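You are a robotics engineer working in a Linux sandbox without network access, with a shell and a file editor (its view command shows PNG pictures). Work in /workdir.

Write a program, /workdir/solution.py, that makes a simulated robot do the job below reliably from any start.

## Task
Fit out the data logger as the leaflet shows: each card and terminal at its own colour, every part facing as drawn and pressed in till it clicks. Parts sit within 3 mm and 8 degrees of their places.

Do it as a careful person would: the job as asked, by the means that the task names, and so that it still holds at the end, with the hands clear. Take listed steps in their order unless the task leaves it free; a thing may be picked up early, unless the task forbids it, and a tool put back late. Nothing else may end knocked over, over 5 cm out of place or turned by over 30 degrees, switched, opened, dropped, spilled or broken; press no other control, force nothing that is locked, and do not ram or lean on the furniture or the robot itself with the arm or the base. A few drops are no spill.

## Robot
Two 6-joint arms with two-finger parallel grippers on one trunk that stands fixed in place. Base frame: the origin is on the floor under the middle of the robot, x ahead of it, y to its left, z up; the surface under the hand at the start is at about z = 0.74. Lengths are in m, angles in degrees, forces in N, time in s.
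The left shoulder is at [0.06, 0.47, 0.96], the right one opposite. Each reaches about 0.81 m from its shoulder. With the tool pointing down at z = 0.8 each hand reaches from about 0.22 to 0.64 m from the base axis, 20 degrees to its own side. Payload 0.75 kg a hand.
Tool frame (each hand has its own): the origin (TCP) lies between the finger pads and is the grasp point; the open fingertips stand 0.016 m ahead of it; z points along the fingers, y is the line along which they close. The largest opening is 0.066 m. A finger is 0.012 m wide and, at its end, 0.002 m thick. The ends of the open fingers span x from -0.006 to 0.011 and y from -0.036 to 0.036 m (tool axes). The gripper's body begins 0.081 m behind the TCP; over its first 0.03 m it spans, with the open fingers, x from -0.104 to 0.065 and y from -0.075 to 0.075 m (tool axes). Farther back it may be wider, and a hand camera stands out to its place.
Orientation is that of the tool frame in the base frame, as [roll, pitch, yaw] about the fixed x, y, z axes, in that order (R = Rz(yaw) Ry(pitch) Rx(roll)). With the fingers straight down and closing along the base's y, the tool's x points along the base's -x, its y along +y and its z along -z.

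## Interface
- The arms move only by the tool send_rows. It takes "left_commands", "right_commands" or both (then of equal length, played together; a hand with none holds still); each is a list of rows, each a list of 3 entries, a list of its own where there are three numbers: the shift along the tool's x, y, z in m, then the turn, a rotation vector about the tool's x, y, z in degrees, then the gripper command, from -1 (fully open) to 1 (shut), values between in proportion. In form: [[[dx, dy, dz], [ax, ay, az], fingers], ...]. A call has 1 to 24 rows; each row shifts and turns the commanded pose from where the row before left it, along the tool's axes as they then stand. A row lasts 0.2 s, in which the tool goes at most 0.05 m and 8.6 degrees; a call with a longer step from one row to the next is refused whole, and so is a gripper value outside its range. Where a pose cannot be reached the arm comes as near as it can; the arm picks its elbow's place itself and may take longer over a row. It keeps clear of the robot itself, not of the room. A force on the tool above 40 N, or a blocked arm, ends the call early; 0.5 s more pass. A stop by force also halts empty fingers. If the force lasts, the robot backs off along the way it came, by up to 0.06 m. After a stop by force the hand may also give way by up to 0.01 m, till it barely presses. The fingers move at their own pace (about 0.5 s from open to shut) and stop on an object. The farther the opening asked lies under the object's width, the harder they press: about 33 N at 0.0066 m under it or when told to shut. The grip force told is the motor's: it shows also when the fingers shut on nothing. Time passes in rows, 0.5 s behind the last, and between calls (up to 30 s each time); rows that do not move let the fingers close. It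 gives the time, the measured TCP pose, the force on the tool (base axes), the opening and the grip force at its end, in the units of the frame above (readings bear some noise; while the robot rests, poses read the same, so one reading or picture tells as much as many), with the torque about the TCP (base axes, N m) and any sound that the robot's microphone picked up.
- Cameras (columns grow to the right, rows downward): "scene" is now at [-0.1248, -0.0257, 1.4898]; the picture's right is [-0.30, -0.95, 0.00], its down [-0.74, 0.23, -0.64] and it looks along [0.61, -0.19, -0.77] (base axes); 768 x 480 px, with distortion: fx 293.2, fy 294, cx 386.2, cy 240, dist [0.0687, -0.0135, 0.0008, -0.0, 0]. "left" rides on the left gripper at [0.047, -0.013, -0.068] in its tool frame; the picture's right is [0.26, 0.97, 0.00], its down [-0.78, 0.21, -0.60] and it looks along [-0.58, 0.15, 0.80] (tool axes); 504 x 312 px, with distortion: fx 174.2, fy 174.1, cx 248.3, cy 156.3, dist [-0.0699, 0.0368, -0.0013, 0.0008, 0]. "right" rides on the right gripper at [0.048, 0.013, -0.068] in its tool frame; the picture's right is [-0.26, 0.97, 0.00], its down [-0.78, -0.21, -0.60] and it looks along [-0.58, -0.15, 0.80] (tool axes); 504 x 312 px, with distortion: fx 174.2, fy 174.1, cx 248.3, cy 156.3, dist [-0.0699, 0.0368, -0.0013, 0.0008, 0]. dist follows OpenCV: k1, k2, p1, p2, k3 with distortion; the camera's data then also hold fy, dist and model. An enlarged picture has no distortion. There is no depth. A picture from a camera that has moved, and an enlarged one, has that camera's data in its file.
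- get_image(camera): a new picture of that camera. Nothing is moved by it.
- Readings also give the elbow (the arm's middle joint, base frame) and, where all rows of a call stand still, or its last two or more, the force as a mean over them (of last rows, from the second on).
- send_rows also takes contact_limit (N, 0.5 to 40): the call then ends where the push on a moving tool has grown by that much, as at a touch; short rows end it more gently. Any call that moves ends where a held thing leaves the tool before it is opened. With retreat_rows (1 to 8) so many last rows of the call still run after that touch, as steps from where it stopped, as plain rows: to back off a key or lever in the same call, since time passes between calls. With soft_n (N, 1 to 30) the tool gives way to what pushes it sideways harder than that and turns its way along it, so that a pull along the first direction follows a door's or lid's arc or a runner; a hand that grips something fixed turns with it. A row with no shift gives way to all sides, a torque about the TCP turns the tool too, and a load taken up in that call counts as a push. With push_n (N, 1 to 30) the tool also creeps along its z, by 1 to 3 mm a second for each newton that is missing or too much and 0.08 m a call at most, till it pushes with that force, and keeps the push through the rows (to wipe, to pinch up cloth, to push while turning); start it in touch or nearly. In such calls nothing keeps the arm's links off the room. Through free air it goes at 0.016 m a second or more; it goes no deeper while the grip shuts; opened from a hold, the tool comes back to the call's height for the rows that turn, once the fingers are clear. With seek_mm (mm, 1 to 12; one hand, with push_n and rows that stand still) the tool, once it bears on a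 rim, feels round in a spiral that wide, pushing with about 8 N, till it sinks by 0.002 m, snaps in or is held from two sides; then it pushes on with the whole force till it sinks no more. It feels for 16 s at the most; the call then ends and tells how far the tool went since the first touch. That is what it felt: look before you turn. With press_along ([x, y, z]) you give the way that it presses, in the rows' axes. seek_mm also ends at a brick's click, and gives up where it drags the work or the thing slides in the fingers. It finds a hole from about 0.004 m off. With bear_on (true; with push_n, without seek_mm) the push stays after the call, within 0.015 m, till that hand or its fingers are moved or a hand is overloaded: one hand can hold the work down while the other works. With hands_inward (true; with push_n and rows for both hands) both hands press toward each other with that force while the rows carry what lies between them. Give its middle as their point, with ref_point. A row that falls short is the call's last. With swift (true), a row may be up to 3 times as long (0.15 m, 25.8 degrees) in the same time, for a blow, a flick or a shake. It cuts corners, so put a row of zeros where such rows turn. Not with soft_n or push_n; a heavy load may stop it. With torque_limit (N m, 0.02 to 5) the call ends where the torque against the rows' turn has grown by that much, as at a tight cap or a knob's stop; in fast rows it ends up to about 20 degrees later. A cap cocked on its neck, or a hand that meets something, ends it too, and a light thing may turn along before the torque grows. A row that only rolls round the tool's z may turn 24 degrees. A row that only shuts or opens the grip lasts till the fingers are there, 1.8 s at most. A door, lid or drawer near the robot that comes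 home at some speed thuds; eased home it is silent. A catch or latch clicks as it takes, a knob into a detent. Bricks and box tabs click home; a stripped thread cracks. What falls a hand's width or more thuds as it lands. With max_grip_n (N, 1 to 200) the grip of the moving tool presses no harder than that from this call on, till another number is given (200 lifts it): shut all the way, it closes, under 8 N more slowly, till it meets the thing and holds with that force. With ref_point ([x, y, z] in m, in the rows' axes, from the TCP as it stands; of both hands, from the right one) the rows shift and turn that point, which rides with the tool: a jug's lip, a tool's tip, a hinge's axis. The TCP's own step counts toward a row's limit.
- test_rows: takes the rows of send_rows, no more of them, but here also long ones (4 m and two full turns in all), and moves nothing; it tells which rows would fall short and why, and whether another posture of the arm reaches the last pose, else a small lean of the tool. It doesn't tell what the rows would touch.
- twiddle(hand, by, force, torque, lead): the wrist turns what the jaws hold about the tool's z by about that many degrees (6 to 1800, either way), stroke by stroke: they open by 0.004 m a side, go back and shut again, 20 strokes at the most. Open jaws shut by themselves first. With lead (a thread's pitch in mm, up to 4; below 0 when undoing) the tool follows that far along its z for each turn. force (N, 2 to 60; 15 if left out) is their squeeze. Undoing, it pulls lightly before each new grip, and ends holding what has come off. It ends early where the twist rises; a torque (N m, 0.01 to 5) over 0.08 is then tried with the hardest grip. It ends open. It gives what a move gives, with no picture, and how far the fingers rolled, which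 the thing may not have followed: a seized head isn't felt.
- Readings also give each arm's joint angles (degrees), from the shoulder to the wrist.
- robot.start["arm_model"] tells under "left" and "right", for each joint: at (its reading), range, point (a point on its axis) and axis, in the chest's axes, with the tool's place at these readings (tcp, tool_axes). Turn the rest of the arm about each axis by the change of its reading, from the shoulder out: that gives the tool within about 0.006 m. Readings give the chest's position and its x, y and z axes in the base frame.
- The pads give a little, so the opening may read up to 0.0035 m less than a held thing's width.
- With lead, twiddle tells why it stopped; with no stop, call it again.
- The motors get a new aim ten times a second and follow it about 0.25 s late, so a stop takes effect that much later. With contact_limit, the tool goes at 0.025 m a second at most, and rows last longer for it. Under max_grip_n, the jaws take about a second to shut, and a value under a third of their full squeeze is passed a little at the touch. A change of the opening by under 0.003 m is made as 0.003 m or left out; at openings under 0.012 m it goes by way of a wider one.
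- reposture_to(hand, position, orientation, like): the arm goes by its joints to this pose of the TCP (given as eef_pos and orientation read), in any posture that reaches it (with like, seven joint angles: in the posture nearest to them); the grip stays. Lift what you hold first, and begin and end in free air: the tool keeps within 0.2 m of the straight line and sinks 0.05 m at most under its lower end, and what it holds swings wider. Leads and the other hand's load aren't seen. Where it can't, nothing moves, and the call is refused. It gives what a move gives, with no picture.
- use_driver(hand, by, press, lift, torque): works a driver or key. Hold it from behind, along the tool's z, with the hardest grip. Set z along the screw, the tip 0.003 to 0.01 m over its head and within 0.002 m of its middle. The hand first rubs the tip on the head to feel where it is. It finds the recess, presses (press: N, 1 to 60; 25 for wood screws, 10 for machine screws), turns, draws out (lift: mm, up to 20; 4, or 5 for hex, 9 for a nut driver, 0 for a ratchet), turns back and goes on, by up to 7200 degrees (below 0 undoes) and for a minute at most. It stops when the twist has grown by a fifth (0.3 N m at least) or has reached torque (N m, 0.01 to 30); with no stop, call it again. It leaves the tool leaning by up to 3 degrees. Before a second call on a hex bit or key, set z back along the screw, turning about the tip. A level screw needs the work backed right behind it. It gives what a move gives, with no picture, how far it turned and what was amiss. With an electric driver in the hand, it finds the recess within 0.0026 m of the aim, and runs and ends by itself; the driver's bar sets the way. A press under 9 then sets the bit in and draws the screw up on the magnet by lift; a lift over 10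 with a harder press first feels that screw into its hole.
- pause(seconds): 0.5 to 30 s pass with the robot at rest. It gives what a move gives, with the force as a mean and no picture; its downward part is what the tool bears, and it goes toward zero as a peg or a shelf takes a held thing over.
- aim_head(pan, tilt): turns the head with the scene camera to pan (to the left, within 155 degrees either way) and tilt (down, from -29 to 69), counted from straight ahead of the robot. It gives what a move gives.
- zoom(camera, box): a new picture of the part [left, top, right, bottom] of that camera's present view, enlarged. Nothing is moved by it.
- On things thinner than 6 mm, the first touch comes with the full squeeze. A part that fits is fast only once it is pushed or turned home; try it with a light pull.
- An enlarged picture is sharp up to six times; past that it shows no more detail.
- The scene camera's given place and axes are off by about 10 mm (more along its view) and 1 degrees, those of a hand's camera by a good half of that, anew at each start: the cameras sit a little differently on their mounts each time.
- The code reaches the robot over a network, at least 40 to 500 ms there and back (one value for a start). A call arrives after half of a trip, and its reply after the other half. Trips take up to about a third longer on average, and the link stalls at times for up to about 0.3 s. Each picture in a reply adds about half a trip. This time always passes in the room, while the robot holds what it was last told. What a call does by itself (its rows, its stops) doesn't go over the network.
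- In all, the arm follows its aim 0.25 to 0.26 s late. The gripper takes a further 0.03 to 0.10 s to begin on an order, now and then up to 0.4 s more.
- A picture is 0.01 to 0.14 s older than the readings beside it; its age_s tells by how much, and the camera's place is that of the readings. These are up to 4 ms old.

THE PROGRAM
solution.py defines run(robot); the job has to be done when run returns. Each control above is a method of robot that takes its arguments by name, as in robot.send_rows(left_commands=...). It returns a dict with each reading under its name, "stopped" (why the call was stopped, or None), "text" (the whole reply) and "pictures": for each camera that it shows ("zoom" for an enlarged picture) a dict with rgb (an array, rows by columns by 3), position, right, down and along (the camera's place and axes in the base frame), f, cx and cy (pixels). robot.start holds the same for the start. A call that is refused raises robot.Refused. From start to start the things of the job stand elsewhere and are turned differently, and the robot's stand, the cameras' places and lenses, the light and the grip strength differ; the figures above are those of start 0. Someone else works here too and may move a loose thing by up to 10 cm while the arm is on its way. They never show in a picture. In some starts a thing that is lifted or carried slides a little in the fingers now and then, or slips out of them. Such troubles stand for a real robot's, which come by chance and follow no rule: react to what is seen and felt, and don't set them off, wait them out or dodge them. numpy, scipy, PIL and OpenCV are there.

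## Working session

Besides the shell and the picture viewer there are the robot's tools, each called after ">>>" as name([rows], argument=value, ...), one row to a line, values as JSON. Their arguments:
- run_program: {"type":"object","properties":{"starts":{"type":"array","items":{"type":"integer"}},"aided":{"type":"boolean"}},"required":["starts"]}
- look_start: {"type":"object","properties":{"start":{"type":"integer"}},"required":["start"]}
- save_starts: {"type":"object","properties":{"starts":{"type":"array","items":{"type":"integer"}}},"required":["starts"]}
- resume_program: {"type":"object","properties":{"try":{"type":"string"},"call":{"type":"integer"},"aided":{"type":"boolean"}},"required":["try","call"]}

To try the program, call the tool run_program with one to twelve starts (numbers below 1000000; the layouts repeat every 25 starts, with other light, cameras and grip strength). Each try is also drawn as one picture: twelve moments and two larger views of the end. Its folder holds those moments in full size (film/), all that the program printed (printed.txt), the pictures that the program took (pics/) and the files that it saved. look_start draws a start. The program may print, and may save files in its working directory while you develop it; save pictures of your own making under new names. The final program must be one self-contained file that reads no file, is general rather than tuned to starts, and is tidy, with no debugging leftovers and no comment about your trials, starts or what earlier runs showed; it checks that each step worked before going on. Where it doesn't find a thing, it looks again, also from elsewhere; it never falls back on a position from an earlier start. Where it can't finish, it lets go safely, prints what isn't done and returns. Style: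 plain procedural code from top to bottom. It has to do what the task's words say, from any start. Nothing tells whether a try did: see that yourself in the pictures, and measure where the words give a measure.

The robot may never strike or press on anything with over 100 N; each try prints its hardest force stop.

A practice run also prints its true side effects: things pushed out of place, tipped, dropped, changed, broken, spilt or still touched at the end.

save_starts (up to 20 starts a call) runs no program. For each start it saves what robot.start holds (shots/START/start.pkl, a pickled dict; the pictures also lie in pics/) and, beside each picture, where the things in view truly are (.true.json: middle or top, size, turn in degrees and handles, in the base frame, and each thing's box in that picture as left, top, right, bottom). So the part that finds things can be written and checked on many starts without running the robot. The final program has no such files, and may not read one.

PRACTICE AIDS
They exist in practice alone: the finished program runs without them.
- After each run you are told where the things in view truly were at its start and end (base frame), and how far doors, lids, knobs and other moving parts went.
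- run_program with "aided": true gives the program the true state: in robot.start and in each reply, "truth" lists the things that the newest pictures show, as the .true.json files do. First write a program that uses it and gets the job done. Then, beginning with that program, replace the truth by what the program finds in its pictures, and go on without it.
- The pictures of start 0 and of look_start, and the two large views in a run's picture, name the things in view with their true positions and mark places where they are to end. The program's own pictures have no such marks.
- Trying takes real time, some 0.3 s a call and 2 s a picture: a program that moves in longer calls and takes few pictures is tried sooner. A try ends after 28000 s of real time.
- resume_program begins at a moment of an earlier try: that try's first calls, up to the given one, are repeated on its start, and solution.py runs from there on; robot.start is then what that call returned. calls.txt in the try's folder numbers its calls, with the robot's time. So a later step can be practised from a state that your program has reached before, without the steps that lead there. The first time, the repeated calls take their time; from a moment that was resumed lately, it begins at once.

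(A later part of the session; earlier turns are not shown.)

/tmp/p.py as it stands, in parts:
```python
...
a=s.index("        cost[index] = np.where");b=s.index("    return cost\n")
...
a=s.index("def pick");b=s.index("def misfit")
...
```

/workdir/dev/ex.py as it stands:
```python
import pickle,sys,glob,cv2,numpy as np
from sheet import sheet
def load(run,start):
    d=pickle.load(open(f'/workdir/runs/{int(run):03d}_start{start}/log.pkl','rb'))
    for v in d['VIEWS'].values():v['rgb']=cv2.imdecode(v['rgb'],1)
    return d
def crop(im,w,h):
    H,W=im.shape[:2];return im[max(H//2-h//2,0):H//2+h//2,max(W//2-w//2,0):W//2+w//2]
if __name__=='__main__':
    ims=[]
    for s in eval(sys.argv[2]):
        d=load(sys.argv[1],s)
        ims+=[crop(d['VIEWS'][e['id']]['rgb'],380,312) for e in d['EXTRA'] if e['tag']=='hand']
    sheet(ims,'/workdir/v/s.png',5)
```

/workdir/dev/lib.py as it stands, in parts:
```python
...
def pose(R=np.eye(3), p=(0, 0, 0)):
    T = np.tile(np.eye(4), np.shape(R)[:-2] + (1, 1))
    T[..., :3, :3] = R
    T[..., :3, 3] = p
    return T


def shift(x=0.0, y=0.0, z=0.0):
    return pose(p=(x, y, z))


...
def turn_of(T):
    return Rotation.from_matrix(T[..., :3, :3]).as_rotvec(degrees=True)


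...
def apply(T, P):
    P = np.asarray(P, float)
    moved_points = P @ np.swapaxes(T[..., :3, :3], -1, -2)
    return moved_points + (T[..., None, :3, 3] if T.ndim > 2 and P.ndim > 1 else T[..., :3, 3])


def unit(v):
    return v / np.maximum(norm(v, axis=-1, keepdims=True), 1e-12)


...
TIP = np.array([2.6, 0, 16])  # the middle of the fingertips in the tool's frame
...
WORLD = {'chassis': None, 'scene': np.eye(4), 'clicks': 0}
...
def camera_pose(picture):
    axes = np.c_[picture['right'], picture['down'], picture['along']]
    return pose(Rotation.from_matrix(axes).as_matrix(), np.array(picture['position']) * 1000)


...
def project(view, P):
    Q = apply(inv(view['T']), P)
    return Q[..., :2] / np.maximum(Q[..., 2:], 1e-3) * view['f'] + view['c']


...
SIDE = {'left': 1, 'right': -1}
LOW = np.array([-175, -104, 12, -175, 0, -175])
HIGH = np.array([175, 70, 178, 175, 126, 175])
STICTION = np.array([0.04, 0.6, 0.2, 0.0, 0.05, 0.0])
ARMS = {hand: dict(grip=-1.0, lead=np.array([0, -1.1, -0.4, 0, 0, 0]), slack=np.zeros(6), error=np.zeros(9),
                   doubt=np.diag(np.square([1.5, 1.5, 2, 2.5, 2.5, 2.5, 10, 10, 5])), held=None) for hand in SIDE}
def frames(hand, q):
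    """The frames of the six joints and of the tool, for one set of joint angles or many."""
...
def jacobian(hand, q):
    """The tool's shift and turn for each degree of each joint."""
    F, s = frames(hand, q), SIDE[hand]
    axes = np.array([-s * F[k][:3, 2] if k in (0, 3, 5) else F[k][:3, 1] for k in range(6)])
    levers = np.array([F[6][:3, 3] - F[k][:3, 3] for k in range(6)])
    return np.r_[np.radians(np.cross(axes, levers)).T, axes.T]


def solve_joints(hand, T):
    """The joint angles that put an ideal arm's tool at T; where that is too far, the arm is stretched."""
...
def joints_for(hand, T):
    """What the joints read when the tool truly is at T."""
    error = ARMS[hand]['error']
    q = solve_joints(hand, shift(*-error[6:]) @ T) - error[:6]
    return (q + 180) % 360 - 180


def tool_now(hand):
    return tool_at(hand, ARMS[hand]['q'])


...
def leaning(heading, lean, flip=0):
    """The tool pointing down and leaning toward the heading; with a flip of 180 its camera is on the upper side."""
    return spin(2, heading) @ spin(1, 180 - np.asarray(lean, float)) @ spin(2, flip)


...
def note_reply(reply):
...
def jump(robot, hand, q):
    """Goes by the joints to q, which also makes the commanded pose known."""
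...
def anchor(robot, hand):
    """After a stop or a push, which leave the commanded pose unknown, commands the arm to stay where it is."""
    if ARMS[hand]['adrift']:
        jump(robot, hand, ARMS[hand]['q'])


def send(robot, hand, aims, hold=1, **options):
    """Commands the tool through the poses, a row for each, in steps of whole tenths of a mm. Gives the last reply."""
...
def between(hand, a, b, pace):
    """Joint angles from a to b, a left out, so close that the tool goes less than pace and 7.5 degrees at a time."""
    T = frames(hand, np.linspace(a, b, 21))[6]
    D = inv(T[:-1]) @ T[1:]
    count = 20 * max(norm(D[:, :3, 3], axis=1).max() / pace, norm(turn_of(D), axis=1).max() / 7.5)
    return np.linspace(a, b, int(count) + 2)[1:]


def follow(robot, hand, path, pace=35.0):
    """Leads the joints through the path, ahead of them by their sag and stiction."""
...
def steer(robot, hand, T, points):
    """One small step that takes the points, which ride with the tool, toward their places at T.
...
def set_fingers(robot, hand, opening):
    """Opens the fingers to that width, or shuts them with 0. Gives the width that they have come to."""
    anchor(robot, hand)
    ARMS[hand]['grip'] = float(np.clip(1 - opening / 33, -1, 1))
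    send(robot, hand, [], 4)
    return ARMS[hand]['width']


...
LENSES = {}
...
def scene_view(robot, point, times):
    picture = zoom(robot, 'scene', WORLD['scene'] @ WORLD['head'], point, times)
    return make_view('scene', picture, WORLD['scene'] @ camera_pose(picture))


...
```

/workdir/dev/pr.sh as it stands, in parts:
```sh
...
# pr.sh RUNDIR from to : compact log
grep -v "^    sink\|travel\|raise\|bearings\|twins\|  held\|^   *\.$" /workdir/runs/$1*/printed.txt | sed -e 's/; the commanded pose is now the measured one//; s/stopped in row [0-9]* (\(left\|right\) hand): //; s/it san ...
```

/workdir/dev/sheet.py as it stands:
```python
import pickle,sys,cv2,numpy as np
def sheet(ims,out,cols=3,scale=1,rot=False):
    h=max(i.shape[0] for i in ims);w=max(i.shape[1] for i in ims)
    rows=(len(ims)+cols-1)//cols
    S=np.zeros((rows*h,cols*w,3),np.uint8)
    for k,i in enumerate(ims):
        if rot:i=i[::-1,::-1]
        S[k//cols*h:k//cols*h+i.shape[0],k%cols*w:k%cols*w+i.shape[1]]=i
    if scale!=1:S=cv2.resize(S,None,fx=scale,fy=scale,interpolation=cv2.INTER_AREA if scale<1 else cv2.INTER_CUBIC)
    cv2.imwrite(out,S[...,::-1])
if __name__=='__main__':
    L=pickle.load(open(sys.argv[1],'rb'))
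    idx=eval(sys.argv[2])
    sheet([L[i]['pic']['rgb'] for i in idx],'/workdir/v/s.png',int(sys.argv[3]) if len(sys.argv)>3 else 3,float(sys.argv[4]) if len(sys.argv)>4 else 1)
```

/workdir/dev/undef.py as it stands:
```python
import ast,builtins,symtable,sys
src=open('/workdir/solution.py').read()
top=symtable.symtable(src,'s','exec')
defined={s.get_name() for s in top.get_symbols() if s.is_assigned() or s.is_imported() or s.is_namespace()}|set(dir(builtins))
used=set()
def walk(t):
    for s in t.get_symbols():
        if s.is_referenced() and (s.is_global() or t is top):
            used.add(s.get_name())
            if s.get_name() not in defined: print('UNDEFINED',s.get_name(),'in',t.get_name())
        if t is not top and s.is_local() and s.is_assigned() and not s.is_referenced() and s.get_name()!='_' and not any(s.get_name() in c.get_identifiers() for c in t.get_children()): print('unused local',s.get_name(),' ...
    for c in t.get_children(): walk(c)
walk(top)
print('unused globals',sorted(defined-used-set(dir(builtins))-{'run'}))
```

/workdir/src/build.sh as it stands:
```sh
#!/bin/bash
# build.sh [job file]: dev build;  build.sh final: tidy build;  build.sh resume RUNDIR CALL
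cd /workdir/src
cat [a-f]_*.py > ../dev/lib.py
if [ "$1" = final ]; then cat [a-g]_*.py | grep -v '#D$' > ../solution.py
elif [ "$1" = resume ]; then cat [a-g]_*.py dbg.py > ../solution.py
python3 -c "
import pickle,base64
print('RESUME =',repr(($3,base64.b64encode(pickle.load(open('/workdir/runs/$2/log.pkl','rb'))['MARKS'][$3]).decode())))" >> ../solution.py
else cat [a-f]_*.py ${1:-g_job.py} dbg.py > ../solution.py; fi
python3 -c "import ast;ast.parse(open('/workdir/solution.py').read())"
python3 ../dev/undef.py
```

```bash
cd /workdir; for s in 0 1 7; do echo S$s; grep "gripped\|raise\|held " runs/022_start$s/printed.txt | sed -e 's/  */ /g; s/\[ /[/g' | awk '/gripped/{printf "\n%s ", $0; n=0; h=0; next} /raise/{if(!h){gsub(/raise/,""); printf "%s", $0}} /held/{if(!h){printf " HELD %s",$0}; h=1}' | grep "\]\s*\[.*HELD" | cut -c1-520| head -12; done
```

```text
S0
 gripped 12.7 of 14   [526.8 169.7 829.6] [1.4 -1.1 -4. ]  [526.4 169.1 839.2] [0.2 1.1 -3.2]  [526.4 168.8 851.1] [3. -2.4 -4.9]  [525.6 169.5 858.3] [1.2 -1.3 -3.3] HELD  [110] held [1.1 -0.2 0.8 0.2 0.9 -0.2] 0.76
 gripped 12.7 of 14   [541.9 -18.7 842.8] [5.4 4.8 -9.9]  [541.7 -18.9 843.5] [8.1 9.5 -10.5]  [541.2 -19.1 844.3] [9.7 8.9 -9.8]  [540.7 -19.2 846.6] [6.2 5.9 -9.8]  [540.6 -19.5 846.8] [9.8 8.5 -11.6]  [539.9 -20. 847.9] [5.8 4. -12.6]  [539.9 -20.2 848.1] [15.1 15. -11.1]  [539. -19.6 857.5] [-0.6 -1.1 -3.4]  [537.9 -19.6 860.7] [1.7 4. -3.7]  [537.2 -19.7 864.2] [5.7 7.3 -6.5] HELD  [120] held [-1.9 -0.2 0.4 1.9 5.4 0.3] 0.76
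 gripped 31.1 of 32   [533. 105.2 822.8] [7.2 -5.1 -8.4]  [532.4 105.9 823.7] [9.9 -5.9 -10. ]  [532.3 106.8 824.6] [10.8 -6.5 -10.7]  [531.8 107.7 825.1] [6.5 -5.9 -9.9]  [532. 108.6 831.8] [7.5 -2.3 -3.8]  [531.4 108.4 840.3] [6.4 -2.7 -3.9]  [530.4 108.9 845.3] [0.9 -1.3 -4.1]  [530. 108.1 852.8] [3.9 -1.6 -4.1]  [529.3 108.4 854.9] [0.1 -0.4 -4.3] HELD  [130] held [-0.9 -0.1 1.4 -0.1 3.4 -0.2] 0.71
 gripped 13.0 of 14   [514.2 209.9 831. ] [1.7 -1.2 -3.6]  [514.2 210.3 841.2] [2.2 -2.3 -3.9]  [513.9 211.3 852.8] [3. -2.7 -4.4]  [514. 212.4 856.5] [2.4 -2.3 -4.9] HELD  [145] held [1.2 -0.2 0. -0.1 0.6 0.2] 0.71
 gripped 13.0 of 14   [513.6 132.9 824.1] [2.4 -1.2 -5.8]  [514.2 132.6 832.8] [1.3 -1.8 -3.7]  [514.4 132.5 839.4] [0.5 -0.8 -3.8]  [514.5 131.9 846.5] [1.2 -0.6 -3.9]  [515.1 130.6 854.7] [1.8 -0.7 -3.8] HELD  [155] held [0.5 -0.3 1. -0.2 -3.5 0.8] 0.75
S1
 gripped 12.8 of 14   [512.3 222.9 829.8] [1.1 -1.4 -4.2]  [511.9 223.6 840.6] [1.5 -0.5 -4.6]  [511.7 223.2 852.2] [0.7 -1. -4. ] HELD  [87] held [0.3 -0.1 1.2 -0.3 -2.9 -0.3] 0.73
 gripped 12.8 of 14   [512.5 142.8 832.8] [4.3 -3.3 -4. ]  [511.8 143.9 843.2] [3.2 -2.8 -4.5]  [511.1 145.9 852.3] [-0.2 -0.2 -2.9]  [511.4 147.4 856.7] [2.2 -1.6 -4.1] HELD  [102] held [1.3 -0. 0.6 -0.9 1.4 0.1] 0.73
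S7
 gripped 13.0 of 14   [499.8 131.6 820.1] [8. -8.6 -11.3]  [497.8 131. 828.8] [4.5 -4.9 -3.4]  [497.7 131.9 836.7] [3.4 -4.3 -3.3]  [497.1 132.9 844.6] [1.2 -0.4 -2.9]  [496.4 134. 852.5] [1.4 -0.7 -3.6] HELD  [96] held [1.2 0.2 1.4 -1.8 8.4 -0.8] 0.68
 gripped 13.0 of 14   [536.3 -28.7 846.1] [3.7 3.1 -6. ]  [536.1 -28.6 847. ] [6.9 4.8 -7.9]  [536. -28.6 847.7] [7. 5.2 -8.8]  [536.1 -28.6 848.5] [7.3 6.3 -8. ]  [535.9 -28.5 849. ] [6.8 5.3 -8.1]  [536. -28.5 850. ] [4.8 6.5 -6.1]  [535.9 -28.8 850.6] [5.8 5.5 -7.2]  [536.1 -28.8 851.2] [5.4 5. -6.2]  [535.7 -28.6 852.1] [6.2 4.8 -7.5]  [535.9 -28.6 852.8] [6.4 5. -7. ] HELD  [106] held [1.6 -0.1 1.1 1.5 5.5 0.2] 0.65
 gripped 13.0 of 14   [502.5 51.1 817.8] [12.7 18.3 -8.2]  [502.5 51. 818. ] [11. 18.4 -8.5]  [502.4 51. 818.3] [9. 12.5 -8.2]  [502.5 50.8 818.7] [8.8 13.1 -7.5]  [502.5 50.8 819. ] [8.7 12.1 -6.5]  [502.5 50.8 819.3] [9.2 11.6 -7.3]  [502.5 50.7 819.5] [8.2 11.7 -6.8]  [502.4 50.7 819.8] [8.1 12.4 -6.8]  [502.1 50.8 820. ] [10. 12.6 -7.7]  [501.9 50.8 820.3] [7.8 11.7 -7. ] HELD  [128] held [2.1 -0.1 0.7 1.1 1.7 0.3] 0.73
 gripped 13.0 of 14   [504.1 47.8 817.6] [6.5 6.6 -6.6]  [503.6 47.9 818. ] [9.1 11.5 -7.6]  [503.4 47.9 818.5] [9.5 13.1 -7.7]  [502.8 47.4 818.8] [8.8 11.9 -8.6]  [502.3 47.3 819.2] [12.4 17.7 -7.9]  [501.5 47. 820. ] [13.4 18.1 -8.5]  [500.6 46.9 820.7] [9.2 10.6 -7.9]  [500.3 46.9 821.1] [10.3 12.8 -7.8]  [499.3 46.6 821.4] [6.3 6.2 -8.2]  [499.2 46.6 821.9] [10.8 14.7 -9.1] HELD  [148] held [2.5 -0.4 1.4 2.7 6. -0. ] 0.7
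 gripped 13.0 of 14   [509.4 48.7 825.4] [7. -6.6 -8.3]  [508.5 48.6 826.2] [9.1 -10.9 -10.2]  [507.2 48.8 827. ] [6.5 -5.1 -7.5]  [506.4 49.1 827.6] [6. -6.2 -9.4]  [505.4 49.3 828.3] [7.1 -8.7 -9.5]  [504.2 49.4 829. ] [8.6 -8.2 -9.9]  [503. 49.4 829.6] [5.7 -6.7 -10.3]  [502.1 49.4 830.2] [6.4 -7.2 -10.2]  [500.7 49.4 831.1] [8.1 -10.4 -9.8]  [499.7 51.1 837.7] [2. -2.1 -3. ] HELD  [178] held [2.2 0.2 0.4 -3.8 2.3 0.1] 0.54
 gripped 30.7 of 32   [541.9 -36.7 855.8] [12.2 8.6 -3.3]  [541.4 -37.1 860.1] [7.1 6.4 -6. ]  [540.8 -37.3 867. ] [9.9 7.3 -4.7]  [538.8 -39. 874.8] [5.1 4. -2.5]  [537. -41. 881.2] [8.9 5.8 -1.6]  [534.5 -42.6 886.2] [5.1 4.5 -2.9]  [532.6 -44.3 887.4] [5.2 3.7 -3.2] HELD  [432] held [0.9 -0. 1. -0.2 0.8 0.2] 0.8
 gripped 13.0 of 14   [519.2 170.2 832.9] [3.4 -4.5 -3.5]  [518.7 171.1 840.1] [0.8 -0.9 -4.1]  [518.2 171.3 847.4] [1.9 -0.7 -4. ]  [516.8 171.5 854.3] [1.2 -0.3 -3.6]  [516.1 172.2 856.9] [1.8 0.2 -4.8] HELD  [444] held [0.2 0.1 0.2 -1.1 1.7 -0.2] 0.71
 gripped 13.0 of 14   [501.5 91.6 819.3] [8.5 -9.5 -10. ]  [500.6 91.9 820.1] [8.7 -10.5 -9.5]  [499.4 92.2 821.3] [9.3 -10.2 -10.9]  [497.8 92.4 822.4] [9.1 -10.3 -11.2]  [496. 92.5 823.3] [9.5 -8.8 -10.6]  [494.5 92.8 824.3] [8.6 -8.2 -9.9]  [494.4 92.2 832.4] [4.7 -6.1 -4.1]  [492.7 91.6 838.9] [1.8 -2.2 -3.9]  [491.9 90.7 846.2] [3. -3.6 -4.4]  [490.7 91.2 851.2] [2. -1.8 -3.5] HELD  [464] held [1. 0. -1.1 -2.7 6.7 -0.2] 0.55
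 gripped 12.7 of 14   [506.9 90.8 828.9] [3.9 -5. -3.1]  [506.4 91.7 831.9] [9.3 -7.4 -9.4]  [506. 92.6 832.7] [10.2 -8.5 -11.2]  [504.4 93.8 834.3] [7.5 -8. -8.4]  [504.5 94.5 841. ] [3.9 -5.2 -4.4]  [503.8 95. 847.4] [0.8 -2. -3.5]  [502.5 96.6 853. ] [2.5 -0.9 -3.5]  [501.8 97.2 854.5] [2.4 -2.7 -3.9] HELD  [506] held [-0.8 -0. 0.4 1.3 -2.3 -0.6] 0.66
 gripped 13.0 of 14   [527.9 -28.1 847.7] [0.7 -1.9 -10.4]  [527.8 -29.9 852.7] [-2.1 -5.9 -10.5]  [527.8 -31. 854.8] [2.6 -0.5 -9.6]  [528.1 -33.1 860.5] [-3.4 -7.2 -10.1]  [527.3 -34.2 863.5] [-1.7 -4.4 -10. ]  [527. -35.7 866.3] [-0.5 -3.8 -10.4]  [526.1 -37.3 870.5] [-4.1 -6.1 -10.4]  [524.3 -38.7 874.7] [-5.2 -5.7 -11. ]  [522.5 -38.7 876.2] [-4. -6.6 -10.7]  [520.7 -38.7 878.3] [-4.9 -8.6 -10.5] HELD  [567] held [2. -0.3 1.8 2.8 2.8 -0.4] 0.7
 gripped 34.8 of 36.0   [561.1 -171.3 807.2] [1.7 0.4 -4.2]  [557.3 -172.7 810.7] [2. 1.5 -4. ]  [553.6 -174. 814. ] [2. 0.5 -3.4]  [550.7 -175.5 815.3] [4. 1.5 -3.9] HELD  [620] held [-0.7 -0.1 0.2 1.6 -0.9 0.3] 0.66
```

```bash
cd /workdir/src; cat > t4.py <<'E'
STIFFNESS = np.array([6, 4.8, 4, 1, 2.5, 1])
DATA = []
def rec(hand, reply, tag):
    arm = ARMS[hand]
    DATA.append(dict(tag=tag, hand=hand, c=solve_joints(hand, arm['aim']), q=arm['q'], W=np.r_[reply[hand + '_force'], reply[hand + '_torque']], j=reply[hand + '_joint angles']))
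def run(robot):
    global EXTRA
    EXTRA = dict(data=DATA, pics=[])
    note_reply(robot.start)
    LENSES.update(robot.start['pictures'])
    for hand, s in SIDE.items():
        jump(robot, hand, joints_for(hand, shift(310, 480 * s, 1030) @ leaning(0, 0, 0)))
    robot.aim_head(pan=10, tilt=35)
    WORLD['head'] = H = camera_pose(robot.get_image(camera='scene')['pictures']['scene'])
    hand = 'left'
    set_fingers(robot, hand, 30)
    P = np.array([260., 100, 1150]); d = unit(P - H[:3, 3])
    for name, v in (('x', (1, 0, 0)), ('-x', (-1, 0, 0)), ('y', (0, 1, 0)), ('z', (0, 0, -1)), ('xy', (1, 1, 0)), ('-xy', (-1, 1, 0)), ('yz', (0, 1, -1)), ('xz', (1, 0, -1.5))):
        R = pose(Rotation.align_vectors([d], [unit(np.array(v, float))])[0].as_matrix())
        Ts = [shift(*P) @ pose(Rotation.from_rotvec(d * a, degrees=True).as_matrix()) @ R @ shift(0, 0, 15) for a in range(0, 360, 10)]
        qs = joints_for(hand, np.array(Ts))
        ok = (qs > LOW + [5, 40, 15, 5, 10, 5]).all(1) & (qs < HIGH - 5).all(1)
        if not ok.any():
            print(name, 'no'); continue
        k = np.flatnonzero(ok)[np.abs(qs[ok] - [50, 0, 90, 0, 60, 0]).sum(1).argmin()]
        try:
            jump(robot, hand, qs[k])
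        except robot.Refused as e:
            print(name, e); continue
        send(robot, hand, [], 3)
        v = scene_view(robot, apply(tool_now(hand), (0, 0, -20)), 6)
        EXTRA['pics'].append(dict(name=name, id=v['id'], T=v['T'], tool=tool_now(hand), width=ARMS[hand]['width']))
    jump(robot, hand, joints_for(hand, shift(310, 480, 1030) @ leaning(0, 0, 0)))
    for hand, s in SIDE.items():
        arm = ARMS[hand]
        set_fingers(robot, hand, 0)
        for xy, head, lean in (((340, 30), -20, 45), ((330, 200), -60, 20), ((370, -20), -80, 50)):
            T = shift(xy[0], xy[1] * s, 742) @ leaning(head * s, lean, 180) @ shift(*-TIP)
            follow(robot, hand, [joints_for(hand, shift(z=120) @ T)])
            follow(robot, hand, [joints_for(hand, shift(z=40) @ T)])
            high, behind = 40, 0
            for k in range(30):
                z = tool_now(hand)[2, 3]
                r = steer(robot, hand, shift(z=z - 3 - T[2, 3]) @ T, np.array([TIP])); rec(hand, r, 'down')
                behind = behind + 1 if z - tool_now(hand)[2, 3] < 1 else 0
                if behind >= 2 and r[hand + '_force'][2] > 4.5: break
            q0 = arm['q']; T0 = tool_now(hand)
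            J = jacobian(hand, q0); J[:3] += np.radians(np.cross(J[3:].T, T0[:3, :3] @ TIP)).T
            W = np.r_[r[hand + '_force'], r[hand + '_torque']]
            J0 = jacobian(hand, q0)
            tau = np.degrees(J0[:3].T @ W[:3]) / 1000 + J0[3:].T @ W[3:]
            lead = solve_joints(hand, arm['aim']) - q0 + tau / STIFFNESS
            print(hand, xy, 'lead', lead, 'q', q0, 'z', apply(T0, TIP))
            for F in [(0, 0, -3), (0, 0, -6), (0, 0, -12), (4, 0, -12), (0, 4, -12), (-4, 0, -12), (0, -4, -12), (0, 0, -12), (0, 0, -20), (0, 0, -28), (0, 0, -15), (0, 0, -5), (0, 0, 0)]:
                c = q0 + lead + np.degrees(J[:3].T @ F) / 1000 / STIFFNESS + STICTION * np.sign(-J[2]) * [0, 1, 0, 0, 0, 0]
                r = send(robot, hand, frames(hand, between(hand, solve_joints(hand, arm['aim']), c, 4))[6], 2); rec(hand, r, 'load')
                print('   ', F, arm['force'], (apply(tool_now(hand), TIP) - apply(T0, TIP)).round(1), turn_of(tool_now(hand) @ inv(T0)).round(1))
                anchor(robot, hand)
            for k in range(8):
                z = tool_now(hand)[2, 3]
                r = steer(robot, hand, shift(z=z + 4 - T[2, 3]) @ T, np.array([TIP])); rec(hand, r, 'up')
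            follow(robot, hand, [joints_for(hand, shift(z=120) @ T)])
        follow(robot, hand, [joints_for(hand, shift(310, 480 * s, 1030) @ leaning(0, 0, 0))])
E
./build.sh t4.py
```

```text
unused local across in grips_across
unused local uv in locate
unused local F in jacobian
unused local s in jacobian
unused local w in finger_shapes
unused local s in finger_shapes
unused local edge in finger_outline
unused local places in find
unused local turns in find
UNDEFINED EXTRA in run
unused local R in run
unused local high in run
unused local __init__ in Counted
unused local __getattr__ in Counted
unused local p in checkpoint
unused globals ['checkpoint', 'find', 'find_chassis', 'find_mount', 'glide', 'make_card', 'make_terminal', 'park', 'plan', 'see_held', 'see_loose', 'sink', 'vantage']
```

>>> run_program(starts=[1,7])

```text
start 1: the program ran to its end; ended at 441 s after 364 calls; force stops 0; side effects: none; picture: runs/023_start1/film.png
truly, at the start (base frame, m): power card middle [0.543, 0.187, 0.785], turned -90.0 degrees; processor card middle [0.543, 0.267, 0.785], turned -90.0 degrees; input card middle [0.543, 0.147, 0.785], turned -90.0 degrees; memory card middle [0.543, 0.227, 0.785], turned -90.0 degrees; card retainer middle [0.652, -0.186, 0.753], turned -77.0 degrees; radio module middle [0.645, -0.318, 0.752], turned -79.0 degrees; two way terminal middle [0.435, -0.209, 0.754], turned -17.0 degrees; three way terminal middle [0.455, -0.064, 0.754], turned -84.0 degrees; four way terminal middle [0.438, -0.272, 0.754], turned 99.0 degrees; logger chassis middle [0.543, 0.005, 0.793], turned -90.0 degrees; logger assembly jig middle [0.535, 0.005, 0.755], turned -90.0 degrees; red work t-shirt middle [0.527, -0.462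, 0.784], its own corners (two of the hem, then the upper outer ends) [[0.434, -0.47, 0.743], [0.537, -0.444, 0.742], [0.446, -0.587, 0.752], [0.459, -0.403, 0.741]], the middle of its top edge [0.636, -0.493, 0.744], 12% lying open
truly, at the end (base frame, m): power card middle [0.543, 0.187, 0.785], turned -90.0 degrees; processor card middle [0.543, 0.267, 0.785], turned -90.0 degrees; input card middle [0.543, 0.147, 0.785], turned -90.0 degrees; memory card middle [0.543, 0.227, 0.785], turned -90.0 degrees; card retainer middle [0.652, -0.186, 0.753], turned -77.0 degrees; radio module middle [0.645, -0.318, 0.752], turned -79.0 degrees; two way terminal middle [0.435, -0.209, 0.754], turned -17.0 degrees; three way terminal middle [0.455, -0.064, 0.754], turned -84.0 degrees; four way terminal middle [0.438, -0.272, 0.754], turned 99.0 degrees; red work t-shirt middle [0.527, -0.462, 0.784], its own corners (two of the hem, then the upper outer ends) [[0.434, -0.47, 0.743], [0.537, -0.444, 0.742], [0.446, -0.587, 0.752], [0.459, -0.403, 0.741]], the middle of its top edge [0.636, -0.493, 0.744], 12% lying open
                                                                                                                                                                                                                                                                                                                                                                                                                                                                                                                                                                                                                                                                                                                                                                                                                                                                                                                                                                                                                                                                                                                                                                                                                                                                                                           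                                                                                                                                                                                                                                                                                                                                                                                                                                                                                                                                                                                                                                                                                                                                                                                                                                                                                                                                                                                                                                                                                     .
cpu 2 pictures 7 calls 364 not done ['memory card', 'input card', 'processor card', 'power card', 'card retainer', 'radio module', 'two way terminal', 'three way terminal', 'four way terminal']

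start 7: the program ran to its end; ended at 650 s after 391 calls; force stops 0; side effects: none; picture: runs/023_start7/film.png
truly, at the start (base frame, m): power card middle [0.543, 0.087, 0.785], turned -90.0 degrees; processor card middle [0.543, 0.167, 0.785], turned -90.0 degrees; input card middle [0.543, 0.047, 0.785], turned -90.0 degrees; memory card middle [0.543, 0.127, 0.785], turned -90.0 degrees; card retainer middle [0.535, -0.362, 0.753], turned 88.0 degrees; radio module middle [0.565, -0.238, 0.76], turned 56.0 degrees; two way terminal middle [0.449, -0.347, 0.754], turned 19.0 degrees; three way terminal middle [0.505, -0.264, 0.754], turned -70.0 degrees; four way terminal middle [0.404, -0.391, 0.751], turned 68.0 degrees; red work t-shirt middle [0.527, -0.562, 0.784], its own corners (two of the hem, then the upper outer ends) [[0.433, -0.57, 0.743], [0.537, -0.544, 0.742], [0.446, -0.687, 0.752], [0.459, -0.503, 0.741]], the middle of its top edge [0.636, -0.594, 0.744], 12% lying open; logger chassis middle [0.543, -0.095, 0.793], turned -90.0 degrees; logger assembly jig middle [0.535, -0.095, 0.755], turned -90.0 degrees
truly, at the end (base frame, m): power card middle [0.543, 0.087, 0.785], turned -90.0 degrees; processor card middle [0.543, 0.167, 0.785], turned -90.0 degrees; input card middle [0.543, 0.047, 0.785], turned -90.0 degrees; memory card middle [0.543, 0.127, 0.785], turned -90.0 degrees; card retainer middle [0.535, -0.362, 0.753], turned 88.0 degrees; radio module middle [0.565, -0.238, 0.76], turned 56.0 degrees; two way terminal middle [0.449, -0.347, 0.754], turned 19.0 degrees; three way terminal middle [0.505, -0.264, 0.754], turned -70.0 degrees; four way terminal middle [0.404, -0.391, 0.751], turned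 68.0 degrees; red work t-shirt middle [0.527, -0.562, 0.784], its own corners (two of the hem, then the upper outer ends) [[0.433, -0.57, 0.743], [0.537, -0.544, 0.742], [0.446, -0.687, 0.752], [0.459, -0.503, 0.741]], the middle of its top edge [0.636, -0.594, 0.744], 12% lying open
                                                                                                                                                                                                                                                                                                                                                                                                                                                                                                                                                                                                                                                                                                                                                                                                                                                                                                                                                                                                                                                                                                                                                                                                                                                                                                                                                                                                                                                                                                                                                                                                                                                                                                                                                                                                                                                                                                                                                                                                                                                                                                                                                                                                  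                                                                                                                                                                                              .
cpu 2 pictures 7 calls 391 not done ['memory card', 'input card', 'processor card', 'power card', 'card retainer', 'radio module', 'two way terminal', 'three way terminal', 'four way terminal']
```

```bash
cd /workdir/dev; head -45 ../runs/023_start1/printed.txt | sed -e 's/  */ /g' | cut -c1-130; cat > f1.py <<'E'
from ex import *
from lib import *
d=load(23,1);ims=[]
for p in d['EXTRA']['pics']:
    v=d['VIEWS'][p['id']];view=dict(T=p['T'],f=v['f'],c=np.array([v['cx'],v['cy']]))
    o=project(view,apply(p['tool'],[(0,0,-20),(0,0,16)]));a=o[1]-o[0]
    ang=np.degrees(np.arctan2(a[0],a[1])) if p['name']!='z' else 0
    M=cv2.getRotationMatrix2D(tuple(o[0]),-ang,1);M[:,2]+=np.array([200,230])-o[0]
    im=cv2.warpAffine(v['rgb'],M,(400,440));im=((im/255.)**.5*255).astype(np.uint8)
    cv2.putText(im,p['name'],(4,16),0,.6,(255,255,0),1);ims.append(im)
    print(p['name'],p['width'],v['f']/norm(p['tool'][:3,3]-p['T'][:3,3]))
sheet(ims,'/workdir/v/s.png',4)
E
python3 f1.py
```

```text
z no
left (340, 30) lead [ -0.37 11.02 7.87 -20.19 -11.97 18.46] q [ 70.87 30.48 105.53 -72.49 35.48 -69.63] z [340.71 29.34 821.62]
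 (0, 0, -3) [-0.8 0.5 1.5] [-0. 0. -0.1] [-0. -0. 0.]
 (0, 0, -6) [0.3 0. 1.8] [-0.1 0. -0.2] [-0. -0. 0.]
 (0, 0, -12) [-0.2 -0.6 1.5] [-0.1 0.1 -0.2] [0. 0. 0.]
 (4, 0, -12) [-0.9 0.3 1.5] [ 1.8 1.1 -0.1] [0.2 0. 0. ]
 (0, 4, -12) [-0.6 -2.1 0.2] [2. 0.9 0. ] [-0. -0.1 -0.1]
 (-4, 0, -12) [-0.4 3.2 0.7] [ 1. 1.2 -0.8] [0.1 0.2 0. ]
 (0, -4, -12) [-1.8 2.3 0.2] [ 0.5 -2.9 1.2] [-0. -0.1 -0.7]
 (0, 0, -12) [ 0.9 -1.2 0.4] [ 0.8 -3.3 1.8] [-0.3 -0.2 -0.7]
 (0, 0, -20) [ 0.9 -1.6 0. ] [ 0.1 -1.5 0. ] [ 0. -0. -0.6]
 (0, 0, -28) [ 0.9 -2.1 0.6] [ 0.1 -1.3 -0.2] [-0.1 0. -0.6]
 (0, 0, -15) [ 0.4 0.4 -3. ] [ 3.4 -6.1 5.8] [-0.2 -1. -1.1]
 (0, 0, -5) [-0.7 -0.3 -2. ] [ 6.2 -15.5 18.3] [-1.3 -2.2 -2. ]
 (0, 0, 0) [ 0.2 -0.6 -3.6] [ 7.7 -19. 25.2] [-1.9 -2.9 -2.5]
left (330, 200) lead [ -5.5 34.14 6.52 6.9 -19.99 -19.38] q [ 41.28 -6.1 117.88 8.06 49.42 157.08] z [329.01 202.27 951.55]
 (0, 0, -3) [ 0.3 -0.2 1.3] [-3.4 1. -5. ] [0.3 0.7 0.1]
 (0, 0, -6) [ 0.5 -0.2 1.7] [-5.9 3.2 -8.7] [0.7 1.2 0.2]
 (0, 0, -12) [-0.6 0.5 0.5] [-11.3 5.9 -14.8] [ 1.3 2.2 -0.2]
 (4, 0, -12) [-1.1 -0.3 0.1] [-11.1 6.5 -15.1] [ 1.5 2.3 -0.3]
 (0, 4, -12) [1.5 0.4 1.8] [-12.5 7.6 -16.8] [ 1.7 2.5 -0.3]
 (-4, 0, -12) [ 0.4 -1. 0.5] [-15.3 5.3 -16.9] [ 1.6 2.7 -0.3]
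 (0, -4, -12) [-2.3 3.4 -0.3] [-15. 4.6 -17.9] [ 1.5 2.7 -0.3]
 (0, 0, -12) [-0.9 2. -0.6] [-14.8 4.7 -17.9] [ 1.6 2.7 -0.4]
 (0, 0, -20) [-0.6 -0.4 1.3] [-17.7 7.5 -22.9] [ 2.1 3.4 -0.6]
 (0, 0, -28) [ 0.5 -1.1 2.1] [-23.6 11.4 -29.9] [ 2.9 4.6 -0.6]
 (0, 0, -15) [-1.3 -0.3 0.1] [-17.8 8.6 -24.1] [ 2.6 3.6 -0.8]
 (0, 0, -5) [ 0.5 0.7 -1.5] [ -9.8 3.9 -15.9] [ 1.5 2.3 -0.1]
 (0, 0, 0) [ 0.7 -1.4 -2. ] [ -6. 1.3 -11.5] [ 1. 1.7 -0. ]
left (370, -20) lead [ 8.15 176.41 -141.7 142.21 -15.73 -158.08] q [ 55.17 -16.64 157.42 -3.26 19.64 174.26] z [197.87 278.35 829.
 (0, 0, -3) [-0.2 0.1 3. ] [0. 0.1 0. ] [-0. -0. 0.]
 (0, 0, -6) [0.3 0.1 2.8] [-0.1 -0.2 -0.1] [ 0. 0. -0.]
 (0, 0, -12) [0.3 0.9 2. ] [-0.2 -0.1 -0.1] [0. 0. 0.]
 (4, 0, -12) [-2. 2.9 0.3] [-0.5 0.3 -1.8] [0.3 0.3 0.2]
 (0, 4, -12) [ 0.6 0. -0.8] [-0.4 -0. -1.6] [ 0.3 0.1 -0.2]
 (-4, 0, -12) [-0.6 1.8 -1.7] [-1.4 0.8 -2.1] [0.5 0.5 0. ]
 (0, -4, -12) [-2. 2.6 0.8] [ 1.6 -0.1 -1.4] [0.5 0.3 0.2]
 (0, 0, -12) [ 1.2 0.3 -0.2] [ 1.8 -0.4 -1.3] [ 0.7 -0.1 -0.5]
 (0, 0, -20) [ 3.3 -3.1 -2.7] [ 1. 0.3 -1.9] [ 0.7 -0.1 -0.5]
 (0, 0, -28) [ 2.7 -2.5 -1.9] [ 0.9 0.4 -2. ] [ 0.7 -0.1 -0.5]
 (0, 0, -15) [-1.3 3.1 1.6] [10.2 -6.4 1.7] [ 0.4 -0.9 -0.6]
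 (0, 0, -5) [-1. 3.2 0.8] [ 19.5 -13.4 4.9] [-0.2 -1.4 0.1]
 (0, 0, 0) [-1.3 2.9 1.3] [ 24.8 -15.8 8.4] [-0.4 -2. 0.1]
right (340, 30) lead [ 5.74 15.64 0.94 -17.75 -3.49 18.07] q [ 70.51 30.25 106.08 -73.08 34.87 -69.08] z [341.87 -31.38 821. ]
 (0, 0, -3) [ 0.1 -0.2 0.3] [ 0. -0. -0.] [-0.1 -0. 0. ]
x 29.9 4.418533915694645
-x 29.9 4.393483258245494
y 29.9 4.420365862562391
xy 29.9 4.416517735388535
-xy 29.9 4.397585837523426
yz 29.9 4.521304199847754
xz 29.9 4.5304547244960665
```

View /workdir/v/s.png

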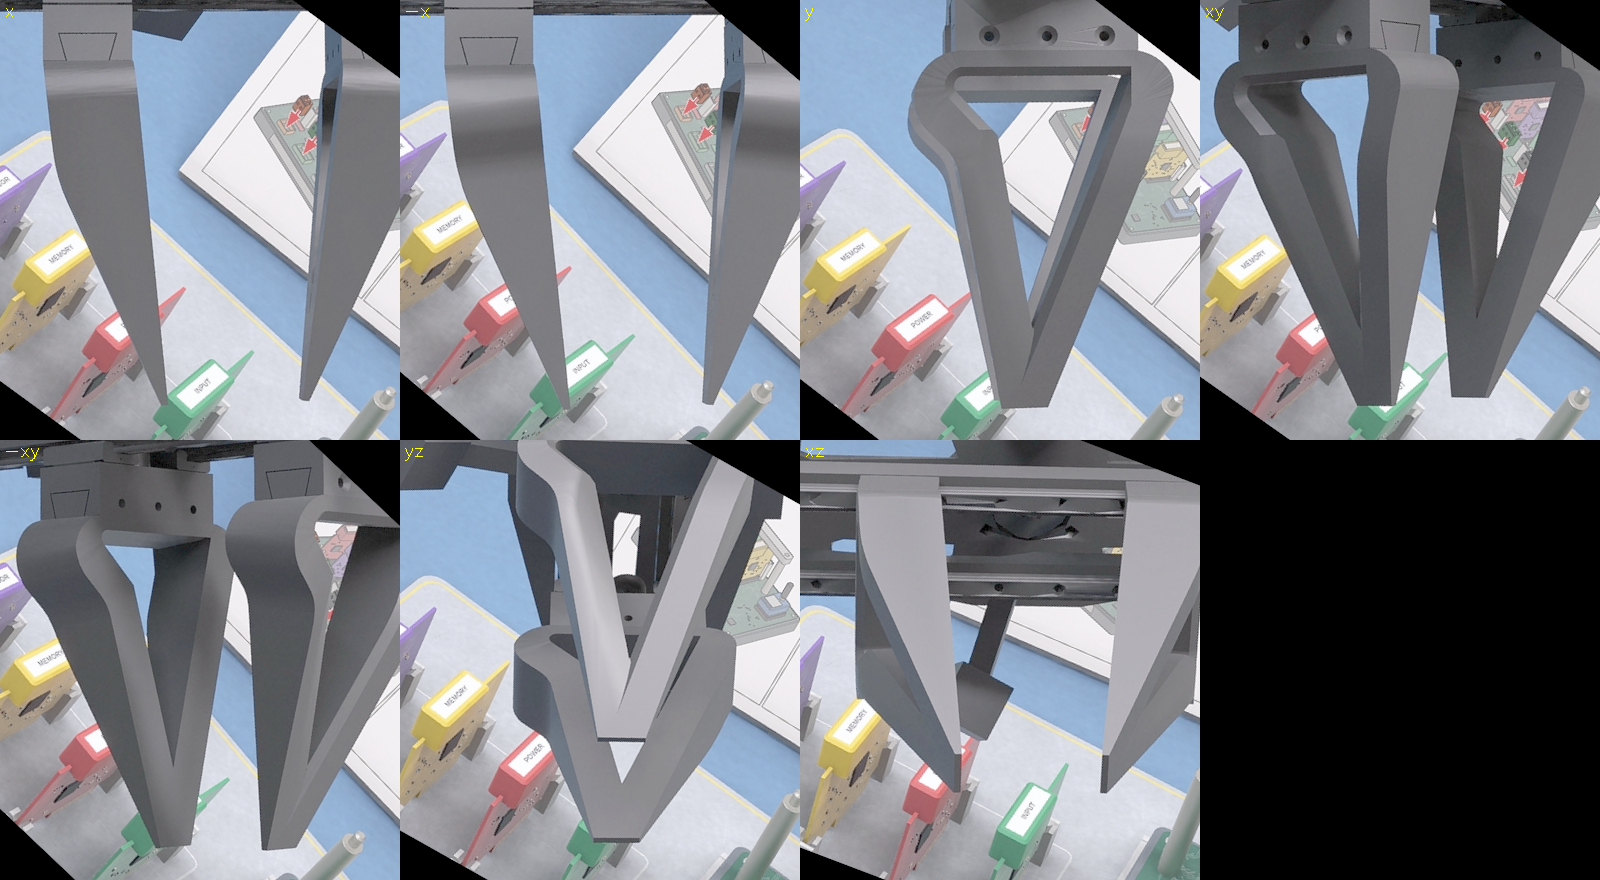

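```bash
cd /workdir/dev; cat > f2.py <<'E'
from ex import *
from lib import *
np.set_printoptions(precision=1,suppress=True,linewidth=200)
d=load(23,1);D=d['EXTRA']['data'];last=None
for i,r in enumerate(D):
    if r['tag']!=last or i%15==0: print(i,r['hand'][0],r['tag'],r['c'],r['q'],np.array(r['j']),frames(r['hand'],r['q'])[6][:3,3],r['W'][:3])
    last=r['tag']
    if i>150: break
E
python3 f2.py | sed -e 's/  */ /g'; grep -n "stop" ../runs/023_start1/printed.txt | head -5; python3 - <<'E'
import pickle
s=pickle.load(open('/workdir/shots/1/start.pkl','rb'));print(list(s));print(s['text'][:1500])
E
```

```text
0 l down [ 70.9 35.4 106.2 -81.3 33.3 -59.7] [ 70.8 30.2 105.3 -72.4 35.6 -69.7] [ 70.8 30.3 0. 105.3 -72.6 35.7 -69.6] [330. 32.9 834.7] [-0.2 -1.1 1.3]
15 l down [ 70.9 38.2 110.6 -86.6 28.3 -55.9] [ 70.8 30.3 105.5 -72.7 35.5 -69.4] [ 70.9 30.4 0. 105.4 -72.6 35.6 -69.6] [328.9 33.5 832.6] [-0.3 0.9 0.9]
30 l load [ 70.5 42.4 113.6 -92.4 23.4 -51.2] [ 70.9 30.5 105.5 -72.5 35.5 -69.6] [ 70.9 30.5 0. 105.5 -72.6 35.5 -69.6] [328.3 33.7 831. ] [-0.8 0.5 1.5]
43 l up [ 70.7 38.9 115.6 -90.5 24. -52.3] [ 71.4 26.7 104.2 -74.1 36.5 -70.6] [ 71.4 26.8 0. 104.1 -74. 36.6 -70.7] [332.9 18.4 874.6] [ 2.7 -5.6 -3.4]
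45 l up [ 70.3 36.2 117.1 -84.5 24.6 -58.3] [ 71.6 24.4 106. -70.7 38.1 -73.3] [ 71.6 24.4 0. 106. -70.8 38.1 -73.2] [328.1 31.6 881.4] [ 0.4 -2.5 -3.7]
51 l down [ 40.1 15.7 128. 24.6 20.5 137.6] [ 47.4 -14.3 117.3 2.2 40.6 170.4] [ 47.4 -14.2 0. 117.2 2.1 40.6 170.5] [ 323.8 175.9 1037.3] [-1.2 1. -2.5]
60 l down [ 35.6 21.9 119.5 13.5 41. 139.2] [ 40.8 -8.8 110. 9. 60.5 156.3] [ 40.8 -8.7 0. 109.9 9. 60.4 156.3] [ 322.8 207. 1019.7] [-3.2 2.4 -2. ]
75 l down [ 36.1 25.7 123.8 12.8 31.4 140.4] [ 41.9 -6.6 116.1 6.5 51.9 159.3] [ 41.8 -6.5 0. 116. 6.5 51.9 159.2] [325. 208.6 976.4] [ 3.9 -4.2 1.2]
81 l load [ 35.8 28.9 124.7 14.9 29.5 137.7] [ 41.4 -5.9 118.5 8.3 49.3 157.3] [ 41.4 -5.8 0. 118.5 8.4 49.3 157.1] [321.8 210. 960.8] [ 0.3 -0.2 1.3]
90 l load [ 35.8 30.9 126.9 14.3 30.2 137.7] [ 41.9 -5.2 122. 9.1 49.8 156.8] [ 41.9 -5.1 0. 121.9 9. 49.8 156.8] [302.6 219.8 936.4] [ 0.5 -1.1 2.1]
94 l up [ 35.5 28.6 123.3 14.9 29.2 137.5] [ 41.1 -5.1 117.8 8.3 48.9 156.6] [ 41.1 -5.1 0. 117.7 8.4 48.9 156.6] [327.1 208.1 960.5] [-1.5 -0.2 -1.3]
102 l down [ 49.6 43.7 97. 106.2 21.3 51.6] [ 50.4 -21.9 105.3 -2.8 59.7 174.2] [ 50.4 -21.8 0. 105.1 -2.8 59.7 174.1] [ 296.9 196.7 1136. ] [ 1.8 -1.7 2.6]
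105 l down [ 51.8 55.7 89. 112. 12.8 46.4] [ 49.1 -21.8 113.8 -5.1 55.3 174.1] [ 49.1 -21.7 0. 113.7 -5.1 55.3 174.1] [ 301.5 213.5 1083.1] [ 1. -0.6 1.9]
120 l down [ 61.7 115.8 47. 133.5 4. 25.9] [ 55.1 -16.9 157.2 -3.4 19.8 174.1] [ 55.2 -16.8 0. 157.2 -3.5 19.8 174.2] [194.5 284. 845.6] [1. 0.8 2.9]
132 l load [ 63.3 160.5 15.9 138.8 4. 16.3] [ 55.2 -16.7 157.4 -3.2 19.6 174.2] [ 55.2 -16.6 0. 157.3 -3.3 19.6 174.2] [193.5 284.9 844.1] [-0.2 0.1 3. ]
135 l load [ 63.2 160.9 16.3 139. 4.1 15.9] [ 55.2 -16.1 157.3 -3.2 19.6 174.5] [ 55.1 -16.1 0. 157.3 -3. 19.6 174.2] [193.1 285. 842.4] [-2. 2.9 0.3]
145 l up [ 63.8 164.5 15.9 139. 4. 16. ] [ 54.8 -15.7 157. -3.9 19.6 174.3] [ 54.8 -15.7 0. 156.9 -3.8 19.6 174.2] [196. 284.7 842.3] [ 3.3 -2.1 -0.6]
150 l up [-113.9 164.2 16. -126.1 4. 100.4] [ 54.5 -16.2 157. -1.1 20.5 169.8] [ 54.5 -16.2 0. 157. -0.9 20.5 169.6] [193. 285.5 843. ] [ 1.5 -2.9 -2.4]
['stopped', 'text', 't', 'left_eef_pos', 'left_orientation', 'left_force', 'left_torque', 'left_gripper_width', 'left_grasp_force', 'left_joint angles', 'left_elbow', 'right_eef_pos', 'right_orientation', 'right_force', 'right_torque', 'right_gripper_width', 'right_grasp_force', 'right_joint angles', 'right_elbow', 'chest position', 'chest axes', 'head pan, tilt', 'pictures', 'arm_model']
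t: 0.0
left_eef_pos: [0.3308, 0.1242, 1.0375]
left_orientation: [179.2, -0.5, 179.9]
left_force: [-1.2, -0.7, 0.6]
left_torque: [-0.01, 0.03, 0.0]
left_gripper_width: 0.0661
left_grasp_force: 0.0
left_joint angles: [52.0, 16.6, 0.0, 72.1, 0.0, 92.2, 51.8]
left_elbow: [0.1479, 0.3579, 1.2299]
right_eef_pos: [0.3438, -0.2372, 1.0826]
right_orientation: [-179.4, -0.6, -179.8]
right_force: [-0.1, -0.4, 0.0]
right_torque: [0.03, -0.02, -0.02]
right_gripper_width: 0.0661
right_grasp_force: 0.1
right_joint angles: [39.4, 2.2, 0.0, 83.1, 0.0, 95.6, 39.2]
right_elbow: [0.1151, -0.425, 1.2582]
chest position: [-0.0001, -0.0001, 0.9601]
chest axes: [[1.0, 0.0004, 0.0], [-0.0004, 1.0, 0.0], [0.0, 0.0, 1.0]]
head pan, tilt: [3.2, 56.4]
```

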